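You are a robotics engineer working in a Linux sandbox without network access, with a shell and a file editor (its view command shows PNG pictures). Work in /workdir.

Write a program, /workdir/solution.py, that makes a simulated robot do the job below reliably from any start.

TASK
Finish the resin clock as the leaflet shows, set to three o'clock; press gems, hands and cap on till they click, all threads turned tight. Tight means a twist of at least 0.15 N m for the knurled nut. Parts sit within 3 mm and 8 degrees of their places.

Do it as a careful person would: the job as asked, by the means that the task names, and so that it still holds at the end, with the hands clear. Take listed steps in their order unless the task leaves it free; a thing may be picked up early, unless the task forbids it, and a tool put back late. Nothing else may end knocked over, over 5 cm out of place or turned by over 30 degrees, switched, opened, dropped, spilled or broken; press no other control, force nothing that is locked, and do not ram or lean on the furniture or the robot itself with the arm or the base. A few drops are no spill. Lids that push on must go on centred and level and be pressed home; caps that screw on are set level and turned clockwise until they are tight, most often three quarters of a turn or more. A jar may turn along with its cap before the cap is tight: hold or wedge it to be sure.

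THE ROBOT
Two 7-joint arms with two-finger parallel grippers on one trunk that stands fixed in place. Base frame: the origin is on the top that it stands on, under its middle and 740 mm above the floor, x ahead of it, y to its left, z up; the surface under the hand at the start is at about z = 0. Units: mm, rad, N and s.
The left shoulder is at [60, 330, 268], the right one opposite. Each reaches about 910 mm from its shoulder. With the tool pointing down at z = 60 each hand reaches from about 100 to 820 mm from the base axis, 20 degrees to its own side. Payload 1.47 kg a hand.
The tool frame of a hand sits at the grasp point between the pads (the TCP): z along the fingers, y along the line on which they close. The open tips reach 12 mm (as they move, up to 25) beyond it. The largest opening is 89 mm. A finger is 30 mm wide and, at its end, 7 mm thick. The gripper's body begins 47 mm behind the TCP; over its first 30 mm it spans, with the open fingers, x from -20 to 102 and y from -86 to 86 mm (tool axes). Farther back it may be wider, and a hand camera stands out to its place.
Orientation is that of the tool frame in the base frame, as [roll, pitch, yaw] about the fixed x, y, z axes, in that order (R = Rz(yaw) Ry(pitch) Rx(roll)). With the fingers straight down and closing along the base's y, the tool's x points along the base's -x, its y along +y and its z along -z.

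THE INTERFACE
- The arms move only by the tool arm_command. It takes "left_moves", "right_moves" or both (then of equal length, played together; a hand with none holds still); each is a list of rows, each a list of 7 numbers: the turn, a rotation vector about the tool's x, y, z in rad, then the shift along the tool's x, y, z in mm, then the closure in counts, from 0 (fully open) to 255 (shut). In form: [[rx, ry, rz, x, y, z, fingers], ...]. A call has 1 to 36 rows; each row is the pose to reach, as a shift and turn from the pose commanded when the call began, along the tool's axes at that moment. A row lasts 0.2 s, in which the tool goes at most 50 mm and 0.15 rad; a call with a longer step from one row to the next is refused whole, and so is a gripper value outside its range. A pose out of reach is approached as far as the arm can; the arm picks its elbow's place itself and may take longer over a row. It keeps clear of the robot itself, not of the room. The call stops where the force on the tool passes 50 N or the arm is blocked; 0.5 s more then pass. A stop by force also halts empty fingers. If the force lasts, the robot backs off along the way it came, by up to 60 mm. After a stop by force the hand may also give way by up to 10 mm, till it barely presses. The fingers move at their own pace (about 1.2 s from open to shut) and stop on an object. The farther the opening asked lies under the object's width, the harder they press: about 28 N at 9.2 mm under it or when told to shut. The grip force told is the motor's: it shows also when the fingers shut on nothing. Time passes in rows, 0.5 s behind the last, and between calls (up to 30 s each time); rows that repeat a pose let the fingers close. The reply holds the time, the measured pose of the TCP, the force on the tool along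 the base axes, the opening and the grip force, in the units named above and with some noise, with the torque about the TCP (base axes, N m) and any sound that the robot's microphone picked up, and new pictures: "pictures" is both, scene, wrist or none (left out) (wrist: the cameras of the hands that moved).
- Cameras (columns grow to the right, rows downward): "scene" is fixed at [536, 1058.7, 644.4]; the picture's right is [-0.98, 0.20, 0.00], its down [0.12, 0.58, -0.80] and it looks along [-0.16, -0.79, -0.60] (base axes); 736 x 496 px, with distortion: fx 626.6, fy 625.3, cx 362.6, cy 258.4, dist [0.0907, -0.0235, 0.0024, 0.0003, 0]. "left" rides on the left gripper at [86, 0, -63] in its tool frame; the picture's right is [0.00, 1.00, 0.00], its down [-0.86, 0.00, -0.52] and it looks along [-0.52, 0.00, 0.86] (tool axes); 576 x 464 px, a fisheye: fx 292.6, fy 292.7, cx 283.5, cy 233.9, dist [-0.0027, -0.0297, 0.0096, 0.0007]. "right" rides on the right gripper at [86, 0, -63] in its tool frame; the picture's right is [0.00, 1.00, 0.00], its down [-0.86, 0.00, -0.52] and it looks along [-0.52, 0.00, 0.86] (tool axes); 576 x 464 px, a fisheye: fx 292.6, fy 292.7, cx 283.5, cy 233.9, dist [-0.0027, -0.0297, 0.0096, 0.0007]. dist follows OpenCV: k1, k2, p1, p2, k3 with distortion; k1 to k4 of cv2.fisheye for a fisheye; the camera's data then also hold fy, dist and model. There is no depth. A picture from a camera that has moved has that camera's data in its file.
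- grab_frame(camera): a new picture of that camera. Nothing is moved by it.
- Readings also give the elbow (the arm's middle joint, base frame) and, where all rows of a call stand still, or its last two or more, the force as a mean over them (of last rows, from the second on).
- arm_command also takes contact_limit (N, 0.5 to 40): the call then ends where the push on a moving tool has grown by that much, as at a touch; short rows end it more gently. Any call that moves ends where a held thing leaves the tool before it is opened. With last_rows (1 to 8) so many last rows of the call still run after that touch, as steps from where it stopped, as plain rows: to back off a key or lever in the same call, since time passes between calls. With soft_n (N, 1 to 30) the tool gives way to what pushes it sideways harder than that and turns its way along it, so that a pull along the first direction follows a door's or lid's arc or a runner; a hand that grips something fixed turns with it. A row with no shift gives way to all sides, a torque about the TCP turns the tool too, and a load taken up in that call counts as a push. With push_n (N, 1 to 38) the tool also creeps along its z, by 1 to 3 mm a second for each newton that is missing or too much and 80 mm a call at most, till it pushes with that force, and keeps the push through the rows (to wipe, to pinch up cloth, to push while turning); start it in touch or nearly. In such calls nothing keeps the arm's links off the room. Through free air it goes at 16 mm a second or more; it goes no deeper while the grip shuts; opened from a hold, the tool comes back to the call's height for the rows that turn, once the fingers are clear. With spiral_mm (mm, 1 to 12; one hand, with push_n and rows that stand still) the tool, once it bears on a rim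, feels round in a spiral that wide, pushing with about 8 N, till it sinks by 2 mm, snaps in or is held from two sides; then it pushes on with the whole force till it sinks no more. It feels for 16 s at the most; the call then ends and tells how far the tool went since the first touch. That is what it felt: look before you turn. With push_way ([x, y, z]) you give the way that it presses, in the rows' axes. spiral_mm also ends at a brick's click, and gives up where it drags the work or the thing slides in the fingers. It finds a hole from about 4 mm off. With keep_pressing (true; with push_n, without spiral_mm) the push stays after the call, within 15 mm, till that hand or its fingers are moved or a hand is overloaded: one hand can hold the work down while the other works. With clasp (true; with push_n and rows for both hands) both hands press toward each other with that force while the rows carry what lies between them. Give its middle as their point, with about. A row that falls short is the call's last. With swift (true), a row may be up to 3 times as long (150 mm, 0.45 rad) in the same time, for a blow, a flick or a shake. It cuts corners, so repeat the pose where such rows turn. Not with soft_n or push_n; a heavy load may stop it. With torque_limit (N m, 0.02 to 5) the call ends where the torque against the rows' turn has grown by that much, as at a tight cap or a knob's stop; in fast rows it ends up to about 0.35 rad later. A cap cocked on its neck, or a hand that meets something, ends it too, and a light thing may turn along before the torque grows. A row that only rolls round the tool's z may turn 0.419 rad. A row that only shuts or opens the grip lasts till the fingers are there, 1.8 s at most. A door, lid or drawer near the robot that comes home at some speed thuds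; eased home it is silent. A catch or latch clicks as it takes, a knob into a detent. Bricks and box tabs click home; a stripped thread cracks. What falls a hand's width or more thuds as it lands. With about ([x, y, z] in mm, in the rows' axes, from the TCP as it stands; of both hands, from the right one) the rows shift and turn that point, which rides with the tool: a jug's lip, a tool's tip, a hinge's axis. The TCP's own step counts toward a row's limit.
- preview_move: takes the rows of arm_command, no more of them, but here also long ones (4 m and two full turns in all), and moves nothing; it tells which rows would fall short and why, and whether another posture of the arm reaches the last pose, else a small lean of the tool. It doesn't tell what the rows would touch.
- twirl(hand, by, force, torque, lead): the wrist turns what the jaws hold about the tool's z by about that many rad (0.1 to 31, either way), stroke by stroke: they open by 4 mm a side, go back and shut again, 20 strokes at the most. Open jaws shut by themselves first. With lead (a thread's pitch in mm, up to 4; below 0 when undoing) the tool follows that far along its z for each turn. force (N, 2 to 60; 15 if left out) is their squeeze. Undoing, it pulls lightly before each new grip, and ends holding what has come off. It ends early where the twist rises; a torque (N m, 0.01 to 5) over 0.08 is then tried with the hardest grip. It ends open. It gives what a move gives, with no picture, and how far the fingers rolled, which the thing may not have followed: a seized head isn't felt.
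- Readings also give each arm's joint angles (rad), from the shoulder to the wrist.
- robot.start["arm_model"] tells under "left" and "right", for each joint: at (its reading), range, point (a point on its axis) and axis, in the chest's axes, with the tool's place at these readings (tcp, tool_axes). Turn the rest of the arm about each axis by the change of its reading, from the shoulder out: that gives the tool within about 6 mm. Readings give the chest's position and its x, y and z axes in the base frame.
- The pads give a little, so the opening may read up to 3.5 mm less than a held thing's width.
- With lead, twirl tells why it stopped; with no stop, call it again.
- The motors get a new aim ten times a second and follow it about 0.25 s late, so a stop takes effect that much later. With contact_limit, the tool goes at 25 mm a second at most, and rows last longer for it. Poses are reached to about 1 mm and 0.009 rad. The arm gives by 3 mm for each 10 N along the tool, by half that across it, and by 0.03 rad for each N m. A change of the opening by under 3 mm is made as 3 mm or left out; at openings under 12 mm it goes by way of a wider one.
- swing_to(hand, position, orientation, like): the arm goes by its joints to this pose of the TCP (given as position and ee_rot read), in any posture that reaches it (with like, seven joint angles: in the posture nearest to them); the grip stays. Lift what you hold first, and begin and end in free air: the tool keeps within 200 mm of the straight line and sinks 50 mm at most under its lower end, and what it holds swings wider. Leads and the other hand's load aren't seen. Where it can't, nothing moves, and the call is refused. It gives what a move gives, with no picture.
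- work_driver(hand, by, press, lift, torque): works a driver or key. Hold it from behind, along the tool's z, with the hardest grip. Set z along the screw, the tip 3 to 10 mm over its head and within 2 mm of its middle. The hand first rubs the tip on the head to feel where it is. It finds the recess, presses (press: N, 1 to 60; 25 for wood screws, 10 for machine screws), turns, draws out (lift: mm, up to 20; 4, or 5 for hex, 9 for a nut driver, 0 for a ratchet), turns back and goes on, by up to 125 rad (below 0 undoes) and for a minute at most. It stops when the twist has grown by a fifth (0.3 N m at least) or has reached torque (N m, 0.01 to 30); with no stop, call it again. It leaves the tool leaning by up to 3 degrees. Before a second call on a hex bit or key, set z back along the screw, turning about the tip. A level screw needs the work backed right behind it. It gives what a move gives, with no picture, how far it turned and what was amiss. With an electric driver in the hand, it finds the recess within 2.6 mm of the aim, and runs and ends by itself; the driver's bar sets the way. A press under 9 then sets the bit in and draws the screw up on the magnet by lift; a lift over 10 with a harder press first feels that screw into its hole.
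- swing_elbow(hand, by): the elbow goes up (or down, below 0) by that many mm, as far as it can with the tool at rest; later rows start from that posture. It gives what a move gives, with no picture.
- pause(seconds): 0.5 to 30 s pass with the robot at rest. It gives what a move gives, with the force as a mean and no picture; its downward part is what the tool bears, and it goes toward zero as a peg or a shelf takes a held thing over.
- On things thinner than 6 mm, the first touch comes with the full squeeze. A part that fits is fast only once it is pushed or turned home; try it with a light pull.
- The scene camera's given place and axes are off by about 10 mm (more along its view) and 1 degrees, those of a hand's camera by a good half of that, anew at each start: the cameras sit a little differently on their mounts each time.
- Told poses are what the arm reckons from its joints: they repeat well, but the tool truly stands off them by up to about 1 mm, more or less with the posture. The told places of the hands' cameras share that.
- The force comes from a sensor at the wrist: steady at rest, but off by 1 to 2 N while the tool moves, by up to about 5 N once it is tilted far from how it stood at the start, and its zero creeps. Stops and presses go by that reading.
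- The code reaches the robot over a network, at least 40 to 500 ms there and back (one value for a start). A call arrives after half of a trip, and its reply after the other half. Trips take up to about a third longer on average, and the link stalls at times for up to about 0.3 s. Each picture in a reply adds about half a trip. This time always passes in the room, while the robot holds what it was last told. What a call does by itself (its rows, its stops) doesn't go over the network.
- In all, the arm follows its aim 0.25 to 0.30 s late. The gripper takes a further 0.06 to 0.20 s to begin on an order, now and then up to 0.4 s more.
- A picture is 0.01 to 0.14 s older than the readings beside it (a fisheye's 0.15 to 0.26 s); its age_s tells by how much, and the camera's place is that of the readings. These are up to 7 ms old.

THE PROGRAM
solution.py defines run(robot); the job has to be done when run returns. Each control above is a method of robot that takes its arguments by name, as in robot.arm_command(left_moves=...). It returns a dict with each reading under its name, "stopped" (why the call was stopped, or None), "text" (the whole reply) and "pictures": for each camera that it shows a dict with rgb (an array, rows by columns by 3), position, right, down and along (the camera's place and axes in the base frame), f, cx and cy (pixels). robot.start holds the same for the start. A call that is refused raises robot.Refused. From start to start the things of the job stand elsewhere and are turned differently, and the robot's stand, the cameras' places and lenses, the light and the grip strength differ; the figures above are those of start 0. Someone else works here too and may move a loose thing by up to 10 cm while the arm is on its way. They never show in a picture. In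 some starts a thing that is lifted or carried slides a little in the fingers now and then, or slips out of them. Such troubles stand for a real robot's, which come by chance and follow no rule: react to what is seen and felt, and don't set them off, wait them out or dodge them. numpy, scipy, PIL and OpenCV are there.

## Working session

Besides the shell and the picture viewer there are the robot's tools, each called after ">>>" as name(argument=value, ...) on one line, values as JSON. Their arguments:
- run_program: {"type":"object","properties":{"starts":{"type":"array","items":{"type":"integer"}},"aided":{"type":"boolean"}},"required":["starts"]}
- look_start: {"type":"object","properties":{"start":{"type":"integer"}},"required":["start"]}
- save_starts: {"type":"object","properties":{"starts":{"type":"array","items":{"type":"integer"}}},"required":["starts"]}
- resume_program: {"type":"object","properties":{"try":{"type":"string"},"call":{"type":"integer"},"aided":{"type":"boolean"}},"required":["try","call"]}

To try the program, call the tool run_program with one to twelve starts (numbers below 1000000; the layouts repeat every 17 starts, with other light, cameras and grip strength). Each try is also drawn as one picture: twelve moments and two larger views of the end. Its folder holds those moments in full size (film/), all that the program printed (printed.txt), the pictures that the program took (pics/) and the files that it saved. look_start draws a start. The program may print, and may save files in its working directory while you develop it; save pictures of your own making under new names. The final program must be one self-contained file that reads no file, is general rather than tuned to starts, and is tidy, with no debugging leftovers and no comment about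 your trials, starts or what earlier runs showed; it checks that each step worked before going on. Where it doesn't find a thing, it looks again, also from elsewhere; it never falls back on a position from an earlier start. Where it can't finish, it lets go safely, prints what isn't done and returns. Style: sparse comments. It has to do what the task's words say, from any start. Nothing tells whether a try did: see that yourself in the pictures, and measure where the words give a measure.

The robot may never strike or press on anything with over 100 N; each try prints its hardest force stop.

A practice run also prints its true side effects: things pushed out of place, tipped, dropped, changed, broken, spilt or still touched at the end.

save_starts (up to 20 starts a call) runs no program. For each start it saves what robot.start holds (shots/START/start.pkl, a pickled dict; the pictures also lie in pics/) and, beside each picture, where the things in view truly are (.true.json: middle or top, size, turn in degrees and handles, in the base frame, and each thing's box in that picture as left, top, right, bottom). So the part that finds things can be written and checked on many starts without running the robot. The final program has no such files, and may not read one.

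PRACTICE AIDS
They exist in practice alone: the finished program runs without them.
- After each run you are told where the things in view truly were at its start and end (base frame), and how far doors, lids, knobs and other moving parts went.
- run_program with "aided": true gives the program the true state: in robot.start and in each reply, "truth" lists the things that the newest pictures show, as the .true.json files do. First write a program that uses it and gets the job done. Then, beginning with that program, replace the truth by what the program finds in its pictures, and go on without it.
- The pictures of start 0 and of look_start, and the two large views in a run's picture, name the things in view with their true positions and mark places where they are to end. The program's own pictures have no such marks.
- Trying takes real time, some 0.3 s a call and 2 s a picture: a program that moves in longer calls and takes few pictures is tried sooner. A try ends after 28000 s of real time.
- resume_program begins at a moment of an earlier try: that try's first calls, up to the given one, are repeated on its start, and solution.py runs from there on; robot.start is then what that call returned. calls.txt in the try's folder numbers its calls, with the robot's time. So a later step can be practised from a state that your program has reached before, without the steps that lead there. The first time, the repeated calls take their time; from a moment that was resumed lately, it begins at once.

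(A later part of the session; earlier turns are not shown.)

```bash
cd /workdir; cat src/a_base.py src/b_dial.py
```

```text
"""Finishes the resin clock as its leaflet shows. Units: mm, rad, N."""
import itertools
import re
from collections import namedtuple

import cv2
import numpy as np
from scipy import ndimage
from scipy.optimize import least_squares, minimize
from scipy.spatial import ConvexHull
from scipy.spatial.distance import cdist
from scipy.spatial.transform import Rotation

UP = np.array([0.0, 0.0, 1.0])
TOOL_DOWN = np.diag([-1.0, 1.0, -1.0])
SIDE = {'left': 1, 'right': -1}
SHOULDER = {'left': np.array([60.0, 330.0, 0.0]), 'right': np.array([60.0, -330.0, 0.0])}
SHOULDER_Z = 268.0
CAMERA = np.array([86.0, 0.0, -88.0])  # in the tool's axes, from between the fingertips
TIP = 25.0  # from the TCP to the fingertips
OPEN, SHUT = 89.0, 0.0
CARRY, HOVER = 110.0, 55.0

DIAL_Z, DIAL_R, HOLE_R = 32.0, 118.0, 95.0
PLATE_Z, HOLDER_Z, SPINDLE_TOP = 20.0, 15.0, 76.0


class Trouble(Exception):
    pass


def norm(v):
    return np.linalg.norm(v, axis=-1)


def unit(v):
    return v / norm(v)[..., None]


def apart(a, b):
    return norm(np.asarray(a)[..., :2] - np.asarray(b)[..., :2])


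def wrap(angle, period=2 * np.pi):
    return (angle + period / 2) % period - period / 2


def ramp(x, low, high):
    return np.clip((x - low) / (high - low), 0, 1)


def turn(vector):
    return cv2.Rodrigues(np.asarray(vector, float))[0]


def heading(angle):
    return np.array([np.cos(angle), np.sin(angle), 0.0])


def bearing(v):
    return float(np.arctan2(v[1], v[0]))


def at_height(p, z):
    return np.array([p[0], p[1], z], float)


def around(count):
    return np.arange(count) * 2 * np.pi / count


def attitude(yaw, tilt=0.0):
    """Turned to yaw, then tipped so that the top leans toward yaw."""
    return turn(UP * yaw) @ turn([0, tilt, 0])


def tool(yaw, lean=0.0):
    """Fingers down with the camera looking toward yaw; a positive lean takes the camera higher."""
    return attitude(yaw, lean) @ TOOL_DOWN


def split(R):
    """Yaw and remaining tilt (a rotation vector) of a tool orientation."""
    _, _, z, w = Rotation.from_matrix(R @ TOOL_DOWN).as_quat()
    yaw = wrap(2 * np.arctan2(z, w))
    return yaw, Rotation.from_matrix(tool(yaw).T @ R).as_rotvec()


class Frame:
    """A place on the table with axes as on the leaflet: right, up (toward yaw) and height."""

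    def __init__(self, x, y, yaw):
        self.centre, self.yaw = np.array([x, y, 0.0]), yaw
        self.axes = np.array([heading(yaw - np.pi / 2), heading(yaw), UP])

    def local(self, points):
        return (points - self.centre) @ self.axes.T

    def point(self, right, up, z):
        return self.centre + np.stack(np.broadcast_arrays(right, up, z), -1) @ self.axes

    def toward(self, hour):
        return self.yaw - hour * np.pi / 6

    def holes(self):
        return self.point(HOLE_R * np.sin(around(12)), HOLE_R * np.cos(around(12)), DIAL_Z)


class View:
    """A picture with its camera; mount is a correction (shift, turn) in the camera's axes."""

    def __init__(self, picture, mount=None, balance=1.0, gap=OPEN):
        self.picture, self.rgb, self.balance, self.gap = picture, picture['rgb'], balance, gap
        u, _, vt = np.linalg.svd(np.array([picture['right'], picture['down'], picture['along']], float).T)
        self.R, self.p = u @ vt, np.array(picture['position'], float)
        if mount is not None:
            self.p, self.R = self.p + self.R @ mount[:3], self.R @ turn(mount[3:])
        self.focal = np.array([picture['f'], picture['fy']])
        self.centre = np.array([picture['cx'], picture['cy']])
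        self.k = np.array(picture['dist'], float)
        self.fisheye = picture['model'] == 'fisheye'

    def stretch(self, angle):
        s = angle * angle
        return 1 + s * (self.k[0] + s * (self.k[1] + s * (self.k[2] + s * self.k[3])))

    def project(self, points):
        q = (np.asarray(points, float) - self.p) @ self.R
        r = np.hypot(q[..., 0], q[..., 1]) + 1e-9
        angle = np.minimum(np.arctan2(r, q[..., 2]), 1.45)
        if self.fisheye:
            spread = angle * self.stretch(angle)
        else:
            t = np.tan(np.minimum(angle, 1.0))
            spread = t * (1 + self.k[0] * t ** 2 + self.k[1] * t ** 4)
        return self.centre + self.focal * q[..., :2] * (spread / r)[..., None]

    def hit(self, pixels, z):
        q = (np.asarray(pixels, float) - self.centre) / self.focal
        angle = r = norm(q) + 1e-9
        for _ in range(10):
            angle = r / self.stretch(angle)
        ray = np.concatenate([q * (np.sin(angle) / r)[..., None], np.cos(angle)[..., None]], -1) @ self.R.T
        return self.p + ray * ((z - self.p[2]) / np.minimum(ray[..., 2], -1e-3))[..., None]

    def sample(self, points, image=None):
        where = self.project(points).astype(np.float32)
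        return cv2.remap(self.rgb if image is None else image, where[..., 0], where[..., 1], cv2.INTER_LINEAR)

    def shows(self, points):
        """Whether points are in the picture, clear of the lens's rim and of the gripper."""
        pixels = self.project(points)
        inside = np.all((pixels > 2) & (pixels < np.array(self.rgb.shape[1::-1]) - 3), -1)
        if not self.fisheye:
            return inside
        u, v = np.moveaxis((pixels - self.centre) / self.focal, -1, 0)
        past_fingers = (v < 0.09 + 0.08 * ramp(self.gap, 50, OPEN)) | (np.abs(u) < 0.0038 * self.gap)
        return inside & (np.hypot(u, v) < 0.97) & (v < 0.6) & past_fingers


Load = namedtuple('Load', 'kind middle turn gap grip')  # middle and turn are in the tool's axes


class Arm:
    """One arm; poses are (tip, R), with the tip between the fingertips."""

    def __init__(self, rig, side):
        self.rig, self.side, self.shoulder = rig, side, SHOULDER[side]
        self.opening, self.load = OPEN, None
        self.mount, self.balance = None, 1.0

    def read(self, name):
        return np.array(self.rig.reply[f'{self.side}_{name}'], float)

    @property
    def R(self):
        return Rotation.from_euler('xyz', self.read('ee_rot')).as_matrix()

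    @property
    def tip(self):
        return self.read('position') + self.R[:, 2] * TIP

    @property
    def gap(self):
        return float(self.read('finger_gap'))

    def holds(self):
        return self.load is not None and self.gap > 0.6 * self.load.gap

    def counts(self):
        return 255 if self.opening <= SHUT else float(np.clip((89.3 - self.opening) / 0.35, 0, 255))

    def twist(self, tip, yaw):
        """The last joint's share of a yaw, zero in the middle of its range."""
        return wrap(yaw - bearing(tip - self.shoulder) - np.pi)

    def wrist(self, tip, R):
        """Where the last joint but one stands, off the tool's axis toward the shoulder."""
        on_axis = tip - 272 * R[:, 2]
        inward = at_height(self.shoulder, SHOULDER_Z) - on_axis
        return on_axis + 76 * unit(inward - (inward @ R[:, 2]) * R[:, 2])

    def span(self, tip, R):
        return norm(self.wrist(tip, R) - at_height(self.shoulder, SHOULDER_Z))

    def strain(self, tip, R):
        """A penalty for poses near the ends of the arm's range."""
        return (max(self.span(tip, R) - 610, 0) + 0.5 * max(200 - apart(tip - 272 * R[:, 2], self.shoulder), 0)
                + 30 * max(abs(self.twist(tip, split(R)[0])) - 2.5, 0))

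    def spheres(self):
        """Spheres that wrap the arm's links as they stand."""
        sideways = heading(np.pi / 2 - SIDE[self.side] * self.read('joint angles')[0])
        root = at_height(self.shoulder, SHOULDER_Z)
        joints = [root, root + 62 * sideways, self.read('elbow'), self.wrist(self.tip, self.R), self.tip]
        return np.array([[*p, 62] for a, b in zip(joints, joints[1:]) for p in np.linspace(a, b, 5)])

    def route(self, stops, step=45.0):
        """Poses in small steps through the stops, turning the way the wrist has room for."""
        tip, (yaw, tilt) = self.tip, split(self.R)
        joint = SIDE[self.side] * self.read('joint angles')[6]
        twist = joint + wrap(self.twist(tip, yaw) - joint)
        poses = []
        for goal, R in stops:
            goal_yaw, goal_tilt = split(R)
            sweep = wrap(bearing(goal - self.shoulder) - bearing(tip - self.shoulder))
            change = wrap(goal_yaw - yaw)
            if abs(twist + change - sweep) > max(np.pi, abs(twist) + 0.15):
                change -= 2 * np.pi * np.sign(twist + change - sweep)
            turning = abs(change) + norm(goal_tilt - tilt)
            count = int(np.ceil(max(1, (norm(goal - tip) + TIP * turning) / step, turning / 0.13)))
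            for s in np.arange(1, count + 1) / count:
                poses.append((tip + s * (goal - tip), tool(yaw + s * change) @ turn(tilt + s * (goal_tilt - tilt))))
            tip, yaw, tilt, twist = goal, yaw + change, goal_tilt, twist + change - sweep
        return poses

    def rows(self, poses):
        p0, R0 = self.read('position'), self.R
        rows, spin = [], np.zeros(3)
        for tip, R in poses:
            short = Rotation.from_matrix(R0.T @ R).as_rotvec()
            spin = min((short + k * 2 * np.pi * short / (norm(short) + 1e-9) for k in (0, -1, 1)), key=lambda v: norm(v - spin))
            rows.append([*spin.tolist(), *(R0.T @ (tip - R[:, 2] * TIP - p0)).tolist(), self.counts()])
        return rows

    def reaches(self, poses):
        """Whether the arm could follow the poses; nothing moves."""
        sparse = poses[::-1][::len(poses) // 34 + 1][::-1]
        try:
            reply = self.rig.robot.preview_move(**{f'{self.side}_moves': self.rows(sparse)})
        except self.rig.robot.Refused:
            return False
        return 'would fall short' not in reply['text']

    def command(self, rows, look=False, **options):
        reply = self.rig.call('arm_command', **{f'{self.side}_moves': rows},
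                              pictures='wrist' if look else 'none', **options)
        return View(reply['pictures'][self.side], self.mount, self.balance, self.gap) if look else None

    def follow(self, poses, **options):
        """Runs the poses and tells whether the last one was reached without a stop."""
        while poses:
            poses = self.route(poses[:1]) + poses[1:]
            self.command(self.rows(poses[:22]), **options)
            poses = poses[22:]
            if self.rig.reply['stopped'] or 'out of reach' in self.rig.reply['text']:
                return False
        return True

    def move(self, tip, R, step=45.0, **options):
        return self.follow(self.route([(tip, R)], step), **options)

    def settle(self, tip, R, within=0.6):
        for _ in range(5):
            if apart(self.tip, tip) < within and norm(self.tip - tip) < 1.5 and np.linalg.norm(self.R - R) < 0.025:
                break
            self.move(tip, R, step=20)

    def stay(self, rows=1, **options):
        return self.command([[0.0] * 6 + [self.counts()]] * rows, **options)

    def grip(self, opening):
        self.opening = opening
        self.stay()

    def look(self):
        return self.stay(look=True)


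class Rig:
    def __init__(self, robot):
        self.robot, self.reply = robot, robot.start
        self.arms = [Arm(self, side) for side in SIDE]
        self.clicked, self.chance = False, np.random.default_rng(0)

    def call(self, name, **arguments):
        self.reply = getattr(self.robot, name)(**arguments)
        self.clicked |= bool(re.search(r'heard.*(snap|click)', self.reply['text']))
        return self.reply


def plane(middle, half, step, z):
    """Points of a level square; rows run along x and columns along y."""
    s = np.arange(-half, half + step / 2, step)
    x, y = np.meshgrid(middle[0] + s, middle[1] + s, indexing='ij')
    return np.stack([x, y, np.full_like(x, z)], -1)


def match(views, points, quality, pattern, size, yaws):
    """The frame in which a pattern (right, up -> weight) best fits a quality of the colours at the points."""
    votes, weights = np.zeros(points.shape[:2]), np.zeros(points.shape[:2])
    for view in views:
        steep = (view.p[2] - points[..., 2]) / norm(points - view.p)
        weight = view.shows(points) * ramp(steep, 0.3, 0.9) ** 2
        votes += weight * quality(view, points)
        weights += weight
    seen = (votes / (weights + 0.02)).astype(np.float32)
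    patch = plane([0, 0], size, norm(points[0, 1] - points[0, 0]), 0)
    best, frame = 0.3, None
    for yaw in yaws:
        kernel = pattern(*np.moveaxis(Frame(0, 0, yaw).local(patch), -1, 0)[:2])
        score = cv2.filter2D(seen, -1, kernel / kernel.clip(0).sum(), borderType=cv2.BORDER_CONSTANT)
        cell = np.unravel_index(score.argmax(), score.shape)
        if score[cell] > best:
            best, frame = score[cell], Frame(*points[cell][:2], yaw)
    return frame


def rough_dial(views):
    """Matches the dial's half of blue sea."""
    def blue(view, points):
        rgb = view.sample(points, cv2.GaussianBlur(view.rgb, (0, 0), 1.2)).astype(float)
        return ramp((rgb[..., 2] - rgb[..., 0]) / (rgb.max(-1) + 10), 0.1, 0.25)

    def sea(right, up):
        radius = np.hypot(right, up)
        return np.where((radius < DIAL_R) & (up < 9), 1.0, -0.7 * (radius < 150))

    return match(views, plane([400, 0], 700, 5.0, DIAL_Z), blue, sea, 150, around(72))


def dark_spots(view, middle, half=150):
    """Pixels at the centres of hole-sized dark spots at the dial's height."""
    step = 0.5
    points = plane(middle, half, step, DIAL_Z)
    level = view.sample(points, view.rgb.max(-1)).astype(np.float32)
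    ground = cv2.morphologyEx(cv2.GaussianBlur(level, (0, 0), 1.5), cv2.MORPH_CLOSE, np.ones((25, 25), np.uint8))
    labels, _ = ndimage.label(cv2.GaussianBlur(level, (0, 0), 1) < 0.55 * ground)
    spots = []
    for i, box in enumerate(ndimage.find_objects(labels), 1):
        blob = points[box][labels[box] == i]
        if 12 < len(blob) * step ** 2 < 60 and np.ptp(blob, axis=0).max() < 10 and view.shows(blob).all():
            spots.append(view.project(blob.mean(0)))
    return np.array(spots).reshape(-1, 2)


def ring_of_holes(spots, guess):
    """The hours and indices of the spots that form a ring of holes, turned as near to the guess as they allow."""
    z = spots[:, 0] + 1j * spots[:, 1]
    best, found = 4.5, None
    for (a, b), steps in itertools.product(itertools.permutations(z, 2), range(2, 7)):
        spoke = (a - b) / (1 - np.exp(1j * steps * np.pi / 6))
        if 0.8 < abs(spoke) / HOLE_R < 1.2:
            yaw = guess.yaw + wrap(np.angle(spoke) - guess.yaw, np.pi / 6)
            misses = np.abs((a - spoke + abs(spoke) * np.exp(1j * (yaw - around(12))))[:, None] - z)
            score = ramp(misses.min(1), 12, 3).sum()
            if score > best:
                hours = np.flatnonzero(misses.min(1) < 10)
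                best, found = score, (hours, misses.argmin(1)[hours])
    return found


def calibrate(views, guess):
    """The camera's mount and the dial's frame from views of the holes, or None if they disagree."""
    sightings = []
    for view in views:
        pixels = dark_spots(view, guess.centre)
        ring = ring_of_holes(view.hit(pixels, DIAL_Z), guess)
        if ring:
            sightings.append((view.picture, ring[0], pixels[ring[1]]))
    if len(sightings) < 4:
        return None

    def errors(x):
        holes = Frame(*x[6:]).holes()
        return np.concatenate([(View(picture, x[:6]).project(holes[hours]) - pixels).ravel()
                               for picture, hours, pixels in sightings] + [x[:3] / 40, x[3:6] / 0.08])

    x = np.r_[np.zeros(6), guess.centre[:2], guess.yaw]
    for loss, scale in (('soft_l1', 5.0), ('cauchy', 0.7)):
        fit = least_squares(errors, x, loss=loss, f_scale=scale, x_scale=[1, 1, 1, 0.005, 0.005, 0.005, 1, 1, 0.01])
        x = fit.x
    return (x[:6], Frame(*x[6:])) if np.median(np.abs(fit.fun)) < 0.8 else None
```

```bash
cd /workdir; cat src/c_parts.py src/d_room.py
```

```text
PALETTE = {
    'wood': [(170, 146, 128), (147, 119, 98), (127, 96, 67), (118, 85, 54), (95, 69, 49), (99, 67, 39), (70, 48, 32)],
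    'holder': [(218, 192, 150), (184, 155, 110)],
    'clock': [(151, 163, 152), (116, 130, 116), (66, 76, 62), (122, 186, 191), (42, 143, 165), (28, 89, 128), (54, 109, 139)],
    'white': [(211, 210, 212), (165, 162, 160)],
    'black': [(14, 8, 5), (36, 24, 16), (34, 31, 29), (53, 48, 45), (82, 79, 79), (115, 112, 113)],
    'red': [(98, 25, 16), (143, 52, 48), (165, 35, 36), (200, 105, 105)],
    'orange': [(167, 91, 40), (171, 86, 24), (187, 93, 15), (105, 46, 10), (215, 130, 65)],
    'purple': [(107, 54, 135), (92, 57, 106), (50, 24, 52), (165, 130, 190)],
    'green': [(38, 61, 18), (51, 130, 53), (69, 116, 61), (120, 170, 120)],
    'pink': [(185, 111, 134), (207, 139, 162), (235, 195, 210), (75, 34, 38)],
    'brass': [(178, 138, 42), (124, 86, 15), (93, 61, 11), (52, 27, 2), (227, 214, 136), (255, 250, 180)]}
GROUNDS = ('wood', 'holder', 'clock')


def hue(rgb):
    r, g, b = np.moveaxis(np.log(np.asarray(rgb, np.float32) + 10), -1, 0)
    return np.stack([r - g, b - g, (r + g + b) / 9], -1)


def hues(view, points):
    return hue(view.sample(points, cv2.GaussianBlur(view.rgb, (0, 0), 0.6)) * view.balance)


def colours(view, points):
    """For each colour of the palette, how likely it is that the view shows it at the points."""
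    seen = hues(view, points).reshape(-1, 3)
    misses = np.array([cdist(seen, hue(shades)).min(1) for shades in PALETTE.values()], np.float32)
    weights = np.exp((misses.min(0) - misses) / 0.03)
    return dict(zip(PALETTE, (weights / weights.sum(0)).reshape(-1, *points.shape[:2])))


def lathe(*profile, sides=12):
    return np.array([radius * heading(angle) + z * UP for radius, z in profile for angle in around(sides)])


def slab(height, *outline):
    return np.array([(x, side * y, z) for x, y in outline for side in (1, -1) for z in (0, height)], float)


class Kind:
    """A sort of part: convex pieces around an upright axis, and the tilts at which it can come to rest."""

    def __init__(self, name, colour, pieces, width, middle, depth, tilts=(0,), yaws=(0,), blade=()):
        self.name, self.colour, self.width, self.middle, self.depth = name, colour, width, middle, depth
        self.hulls, self.tilts, self.yaws = [ConvexHull(piece) for piece in pieces], np.radians(tilts), yaws
        self.glossy, self.bladed = name == 'black gem', len(blade) > 0
        self.vertices = np.vstack(pieces)
        self.height, self.length = self.vertices[:, 2].max(), self.vertices[:, 0].max()
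        self.spheres = np.array([(0, 0, middle, width / 2 + 1), *((x, 0, 0, 6) for x in blade)], float)

    def facings(self, tilt):
        """The yaws to try at a tilt."""
        return self.yaws if len(self.yaws) > 1 or np.sin(tilt) < 0.01 else around(8)


def gem(colour, r, tilts):
    pieces = [lathe((r, 8), (r, 17), (r * 0.55, 21)), lathe((2.7, 0), (3.5, 1), (3.5, 8), sides=8)]
    return Kind(f'{colour} gem', colour, pieces, 2 * r, 12.5, 2.0, tilts)


def hand(name, *outline):
    return Kind(name, 'black', [lathe((8, 0), (8, 9)), slab(1.5, *outline)], 16, 4.5, 2.0, (0, 180), around(36),
                np.arange(14, outline[-1][0], 10))


GEMS = {'black': gem('black', 11, (0, 45, 90, 141, 180)),
        **{colour: gem(colour, 9, (0, 53, 90, 135, 180)) for colour in ('red', 'orange', 'purple', 'green')}}
PETAL = slab(8, (0, 0), (16, 6.6), (21.5, 2), (22.5, 0))
ROSETTE = Kind('rosette', 'pink', [PETAL @ turn(UP * angle) for angle in around(8)], 43, 4, 2.5, yaws=around(32)[:4])
NUT = Kind('nut', 'brass', [lathe((12, 0), (12, 9), sides=16)], 24, 4.5, 1.2, (0, 90))
HOUR_HAND = hand('hour hand', (6, 3.4), (40, 7.3), (56, 0))
MINUTE_HAND = hand('minute hand', (6, 3.4), (57.5, 5), (80, 0))
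CAP = Kind('cap', 'brass', [lathe((7, 0), (7, 9.5), (5, 12), (1, 13))], 14, 6, 3.5, (0, 90, 165))
KINDS = [*GEMS.values(), ROSETTE, NUT, HOUR_HAND, MINUTE_HAND, CAP]


class Part:
    """A part at rest on a floor, placed by the middle of its body."""

    def __init__(self, kind, x, y, yaw, tilt, floor):
        self.kind, self.yaw, self.tilt, self.floor = kind, yaw, tilt, floor
        self.R = attitude(yaw, tilt)
        lift = kind.middle * self.R[2, 2] - (kind.vertices @ self.R[2]).min()
        self.middle = np.array([x, y, floor + lift])
        self.foot = self.middle - kind.middle * self.R[:, 2]
        self.score = self.match = self.margin = 0.0

    def shifted(self, dx, dy, dyaw):
        return Part(self.kind, self.middle[0] + dx, self.middle[1] + dy, self.yaw + dyaw, self.tilt, self.floor)

    def spheres(self):
        return np.c_[self.foot + self.kind.spheres[:, :3] @ self.R.T, self.kind.spheres[:, 3]]

    def covers(self, place):
        spheres = self.spheres()
        return np.any(apart(spheres, place) < spheres[:, 3] + 3)

    def plausible(self):
        return self.match > 0.35 and self.score > 0


class Patch:
    """What one view says for and against a kind of part on a level square."""

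    def __init__(self, view, place, kind):
        half = 16 + 1.1 * kind.length
        self.eye, self.z, self.step = view.p, place[2], 0.2 + half / 200
        points = plane(place, half, self.step, self.z)
        self.corner = points[0, 0, :2]
        share, seen, shown = colours(view, points), hues(view, points), view.shows(points)
        paper = cv2.morphologyEx(share['white'], cv2.MORPH_OPEN, np.ones((round(13 / self.step),) * 2))
        ground, glint = sum(share[name] for name in GROUNDS) + 0.5 * paper, share['white'] - paper
        change = seen - np.median(seen[ground >= np.median(ground)], 0)
        own = share[kind.colour]
        if kind.glossy:
            own = own * ramp(seen[..., 0] - seen[..., 1], 0.45, 0.25)
            evidence = 2 * own + glint * 1.5 - 1
        else:
            unlike = np.maximum(ramp(norm(change), 0, 0.4), glint)
            evidence = own - ground + 4 * (unlike - cv2.GaussianBlur(unlike, (0, 0), 1.5 / self.step))
        dark = ramp(-change[..., 2], 0.03, 0.2)
        mirror = 0.5 * dark * (1 - own) - 0.5 * (own + glint) - 0.3 * (1 - dark)
        self.own, self.glint, self.evidence, self.mirror = (np.float32(a * shown) for a in (own, glint, evidence, mirror))

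    def outline(self, part):
        """2 where the part shows its own colour, 1 where the facets of a black gem mirror the table."""
        mask = np.zeros(self.own.shape, np.uint8)
        sight = unit(self.eye - part.middle)
        for hull in part.kind.hulls[::1 if sight @ part.R[:, 2] < 0 else -1]:
            rays = part.foot + hull.points @ part.R.T - self.eye
            cast = (self.eye + rays * ((self.z - self.eye[2]) / rays[:, 2:]))[:, :2]
            cells = ((cast - self.corner)[:, ::-1] * 16 / self.step).round().astype(np.int32)
            cv2.fillConvexPoly(mask, cv2.convexHull(cells), 1 if part.kind.glossy else 2, shift=4)
            if part.kind.glossy:
                normals = hull.equations[:, :3] @ part.R.T
                facing = normals @ sight
                cv2.fillPoly(mask, cells[hull.simplices[(facing > 0) & (2 * facing * normals[:, 2] > sight[2])]], 2, shift=4)
        return mask

    def score(self, part):
        mask = self.outline(part)
        return float(self.evidence[mask == 2].sum() + self.mirror[mask == 1].sum()) * self.step ** 2

    def match(self, part):
        """How fully the colour fills the part's outline and leaves its surroundings free."""
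        mask = self.outline(part)
        rim = (cv2.dilate(mask, np.ones((3, 3)), iterations=round(4 / self.step)) > 0) & (mask == 0)
        return cv2.mean(self.own + self.glint, np.uint8(mask == 2))[0] - cv2.mean(self.own, np.uint8(rim))[0]


def polish(part, patches, steps):
    def scored(trial):
        trial.score = np.mean([patch.score(trial) for patch in patches])
        return trial

    moves = [(1, 0, 0), (0, 1, 0)] + [(0, 0, 1 / part.kind.length)] * (len(part.kind.facings(part.tilt)) > 1)
    part = scored(part)
    for step in steps:
        for _ in range(6):
            best = max((scored(part.shifted(*np.multiply(move, s))) for move in moves for s in (step, -step)),
                       key=lambda trial: trial.score)
            if best.score <= part.score:
                break
            part = best
    return part


def identify(views, place, kinds, floors, upright=False):
    """The part of one of the kinds (all of a colour) that best explains what the views show near a place."""
    fits = []
    for kind in kinds:
        patches = [Patch(view, place, kind) for view in views]
        for tilt, floor in itertools.product(kind.tilts[:1 if upright else None], floors):
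            trials = [polish(Part(kind, *(place - x * np.cos(tilt) * heading(yaw))[:2], yaw, tilt, floor), patches,
                             () if kind.bladed else (3,)) for yaw in kind.facings(tilt) for x in kind.spheres[:, 0]]
            trials.sort(key=lambda trial: -trial.score)
            part = max((polish(trial, patches, (3, 1.5, 0.7, 0.3)) for trial in trials[:3]), key=lambda trial: trial.score)
            part.match = np.mean([patch.match(part) for patch in patches])
            fits.append(part)
    best, *others = sorted(fits, key=lambda part: -part.score)
    best.margin = (best.score - others[0].score) * len(views) if others else np.inf
    return best


def alike(colour):
    return [kind for kind in KINDS if kind.colour == colour]


def box(q, low, high):
    """Signed distance from a box."""
    d = np.maximum(np.asarray(low) - q, q - np.asarray(high))
    return norm(np.maximum(d, 0)) + np.minimum(d.max(-1), 0)


def post(points, middle, radius, low, high):
    """Signed distance from an upright cylinder."""
    return box(np.stack([apart(points, middle), points[..., 2]], -1), [-radius, low], [radius, high])


def hand_spheres(opening):
    """Spheres (x, y, z, radius) that wrap the gripper, in the tool's axes from between the fingertips."""
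    half = opening / 2
    finger = [(x, half + 3.5, z, 3.5) for x in (-12, -4, 4, 12) for z in (-3.5, -10)]
    finger += [(x, half + 7, z, 7) for x in (-9, 0, 9) for z in (-18, -31)]
    finger += [(0, half + 18, -50, 13), (0, 48 + 0.6 * half, -68, 11)]
    body = [(0, 27, z, 30) for z in (-98, -130, -162)]
    middle = [(92, 0, -108, 24), (58, 0, -133, 12), (-42, 0, -118, 22), (-42, 0, -135, 22)]
    middle += [(0, 0, z, 46) for z in (-200, -245, -290)]
    return np.array([(x, s * y, z, r) for x, y, z, r in finger + body for s in (1, -1)] + middle, float)


class Room:
    """What the hands have to keep clear of."""

    def __init__(self, arms, dial):
        self.arms, self.dial, self.holder, self.leaflet = arms, dial, None, None
        self.parts, self.mounted = [], []

    def fixtures(self, points):
        """Distance from everything but the table, the loose parts and the arms' links."""
        q = self.dial.local(points)
        sheet = self.leaflet.local(points) if self.leaflet else q - [20, 150, 0]
        width = 215 if self.leaflet else 250
        distances = [
            box(q, [-127, -127, -50], [127, 127, 20]), post(points, self.dial.centre, DIAL_R, -50, DIAL_Z),
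            post(points, self.dial.centre, 4, 0, SPINDLE_TOP),
            np.maximum(box(sheet, [-width, -50, -50], [width, 220, 275]), 0.5 * sheet[..., 2] - 0.866 * sheet[..., 1]),
            400 - q[..., 1], box(q, [-900, 305, -50], [900, 500, 130]), box(q, [455, 215, -50], [900, 500, 60]),
            post(points, [0, 0], 50, -50, 70), box(points, [-100, -27, 70], [72, 27, 108]),
            post(points, [-5, -3], 20, 0, 900)]
        for shoulder in SHOULDER.values():
            distances += [post(points, shoulder, 64, -50, 12), post(points, shoulder, 48, 0, 320)]
        if self.holder:
            distances.append(box(self.holder.local(points), [-96, -71, -50], [96, 71, HOLDER_Z]))
        return np.min(distances, 0)

    def floor(self, points):
        """The height of what a part at these places would rest on."""
        on_holder = box(self.holder.local(points)[..., :2], [-95, -70], [95, 70]) < 0 if self.holder else False
        return np.select([apart(points, self.dial.centre) < DIAL_R,
                          box(self.dial.local(points)[..., :2], [-125, -125], [125, 125]) < 0, on_holder],
                         [DIAL_Z, PLATE_Z, HOLDER_Z], 0.0)

    def find_furniture(self, views):
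        """Measures the gem holder and the lower edge of the leaflet."""
        def board(right, up):
            outside = np.maximum(np.abs(right) - 95, np.abs(up) - 70)
            return np.where(outside < 0, 1.0, -1.0 * (outside < 20))

        def edge(right, up):
            return np.where((np.abs(right) < 210) & (up > 0), 1.0, -0.7) * (np.abs(up) < 14) * (np.abs(right) < 240)

        def paper(view, points):
            share = colours(view, points)
            return share['white'] + 0.5 * share['holder']

        yaws = self.dial.yaw + np.radians(np.arange(-30, 31))
        self.holder = match(views, plane(self.dial.point(-260, -20, 0), 240, 2.0, HOLDER_Z),
                            lambda view, points: colours(view, points)['holder'], board, 150, yaws) or self.holder
        self.leaflet = match(views, plane(self.dial.point(0, 180, 0), 330, 2.0, 0), paper, edge, 244, yaws[10:-10]) or self.leaflet

    def floors(self, place):
        """The heights at which the foot of a part near a place could be; a gem may stand in a hole of the holder."""
        levels = set(self.floor(place + 6 * np.array([heading(angle) for angle in around(4)])))
        return levels | {HOLDER_Z - 9} if HOLDER_Z in levels else levels

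    def spot(self, views, middle, half):
        """The loose parts that the views show within a square, taken as upright."""
        points = plane(middle, half, 2.5, 0)
        points[..., 2] = self.floor(points) + 9
        right, up, _ = np.moveaxis(self.dial.local(points), -1, 0)
        free = (self.fixtures(points) > 2) & (np.abs(right) < 660) & (up > -420) & (np.hypot(right - 33, up - 47) > 20)
        for part in self.mounted:
            for sphere in part.spheres():
                free &= apart(points, sphere) > sphere[3] + 8
        weights = np.array([view.shows(points) * free * (300 * (view.p[2] - points[..., 2]) / norm(points - view.p) ** 2) ** 2
                            for view in views], np.float32)
        shares = [colours(view, points) for view in views]
        peaks = []
        for colour in sorted({kind.colour for kind in KINDS}):
            votes = weights * [cv2.blur(share[colour], (5, 5)) for share in shares]
            support = votes.sum(0) / (weights.sum(0) + 0.1)
            for i, j in np.argwhere((support > 0.3) & (support == ndimage.maximum_filter(support, 7))):
                best = [views[k] for k in np.argsort(-votes[:, i, j])[:3] if weights[k, i, j] > 0]
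                peaks.append((support[i, j], colour, points[i, j], best))
        parts = []
        for _, colour, place, best in sorted(peaks, key=lambda peak: -peak[0]):
            if best and not any(part.covers(place) for part in parts):
                part = identify(best, place, alike(colour), self.floors(place), upright=True)
                if part.plausible() and not any(other.covers(part.middle) for other in parts):
                    parts.append(part)
        return parts

    def distance(self, arm, points, skip=None):
        spheres = np.vstack([part.spheres() for part in self.parts + self.mounted if part is not skip]
                            + [other.spheres() for other in self.arms if other is not arm])
        gaps = (cdist(points.reshape(-1, 3), spheres[:, :3]) - spheres[:, 3]).min(1)
        return np.minimum(self.fixtures(points), gaps.reshape(points.shape[:-1]))

    def clearance(self, arm, poses, opening, skip=None):
        """Per pose, the room left around the fingers and around the rest of the hand and wrist."""
        spheres = hand_spheres(opening)
        points = np.array([np.vstack([tip + spheres[:, :3] @ R.T, arm.wrist(tip, R)]) for tip, R in poses])
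        radii, fingers = np.r_[spheres[:, 3], 70], np.r_[spheres[:, 2] > -40, False]
        room = self.distance(arm, points, skip) - radii
        return room[:, fingers].min(1), np.minimum(room, points[..., 2] - radii)[:, ~fingers].min(1)

    def path(self, arm, tip, R, skip=None):
        """Poses that lift the hand, take it round the furniture and lower it to a pose; None if there's no room."""
        def ends(tip, R):
            rise = max(CARRY - tip[2], 0)
            slanted = [tip - rise * R[:, 2] / max(-R[2, 2], 0.7)] if rise and R[2, 2] > -0.995 else []
            return [tip + rise * UP] + slanted

        def swung(via, angle, R):
            return via, turn(UP * (bearing(via - arm.shoulder) - angle)) @ R

        def trial(leave, vias, enter):
            poses = arm.route([(leave, arm.R), *vias, (enter, R), (tip, R)])
            tips = np.array([p for p, _ in poses])
            room = np.minimum(*self.clearance(arm, poses, max(arm.opening, 20), skip))
            ease = np.minimum.reduce([room, apart(tips, arm.shoulder) - 200, [660 - arm.span(*pose) for pose in poses]])
            blocked = room.min() < min(3, room[0] - 1, room[-1] - 1)
            cost = np.inf if blocked else np.sum(np.maximum(30 - ease, 0) ** 2) / 30 + len(poses)
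            return cost, -1 if blocked else ease[tips[:, 2] > CARRY - 1].min(initial=99), poses

        leave, enter = min(itertools.product(ends(arm.tip, arm.R), ends(tip, R)), key=lambda e: trial(e[0], [], e[1])[0])
        trials = [trial(leave, [], enter)]
        if trials[0][1] < 30:
            height = max(leave[2], enter[2])
            start, end = wrap(bearing(leave - arm.shoulder)), wrap(bearing(enter - arm.shoulder))
            arc = [at_height(arm.shoulder + 320 * heading(a), height) for a in (start, (start + end) / 2, end)]
            raised = [at_height(p, max(height, 240)) for p in (leave, enter)]
            trials.append(trial(leave, [(raised[0], arm.R), (raised[1], R)], enter))
            inward = [self.dial.point(np.clip(self.dial.local(p)[0], -400, 400), 0, height) for p in (leave, enter)]
            for via in arc + inward + [np.array([250, 0, height]), at_height(self.dial.centre, height)]:
                trials.append(trial(leave, [swung(via, start, arm.R), swung(via, end, R)], enter))
            trials.append(trial(leave, [swung(arc[0], start, arm.R), swung(arc[1], start, arm.R),
                                        swung(arc[1], end, R), swung(arc[2], end, R)], enter))
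        cost, _, poses = min(trials, key=lambda t: t[0])
        return poses if cost < np.inf else None

    def ranked(self, arm, poses, scores, skip=None, tries=12):
        """Indices of the best poses that the arm can get to, best first."""
        scores = np.array([score - arm.strain(*pose) if score > -60 else -np.inf for pose, score in zip(poses, scores)])
        tips, turns = (np.array(column) for column in zip(*poses))
        for _ in range(tries):
            i = int(np.argmax(scores))
            if scores[i] < -60:
                return
            tip, R = poses[i]
            path = self.path(arm, tip, R, skip)
            if path and arm.reaches(path):
                yield i
            scores -= (12 * ramp(norm(R[:, 2] - turns[..., 2]) + norm(tip - tips) / 500, 0.25, 0)
                       * (1 + ramp(turns[..., 0] @ R[:, 0], 0.5, 1)))
            scores[i] = -np.inf

    def vantages(self, arm, point, distance, unlike=(), skip=None, slant=0.0):
        """Poses that point the fingers at a place from a distance, and how good each is to look from."""
        grid = list(itertools.product(around(16), (0.0, 0.3, -0.3, 0.55)))
        poses = [(point - distance * tool(yaw, lean)[:, 2], tool(yaw, lean)) for yaw, lean in grid]
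        room = np.minimum(*self.clearance(arm, poses, arm.opening, skip))
        sights = np.array([tip + R @ CAMERA - point for tip, R in poses])
        blocked = self.fixtures(point + sights * np.linspace(0.25, 1, 12)[:, None, None]).min(0)
        scores = np.where(room > 4, np.minimum(room, 30), -np.inf) + np.minimum(blocked - 20, 0)
        scores -= [25 * abs(lean - slant) + 2 * abs(wrap(yaw - split(arm.R)[0])) for yaw, lean in grid]
        for view in unlike:
            scores -= 35 * ramp(norm(unit(sights) - unit(view.p - point)), min(0.75, 130 / distance), 0.1)
        return poses, scores
```

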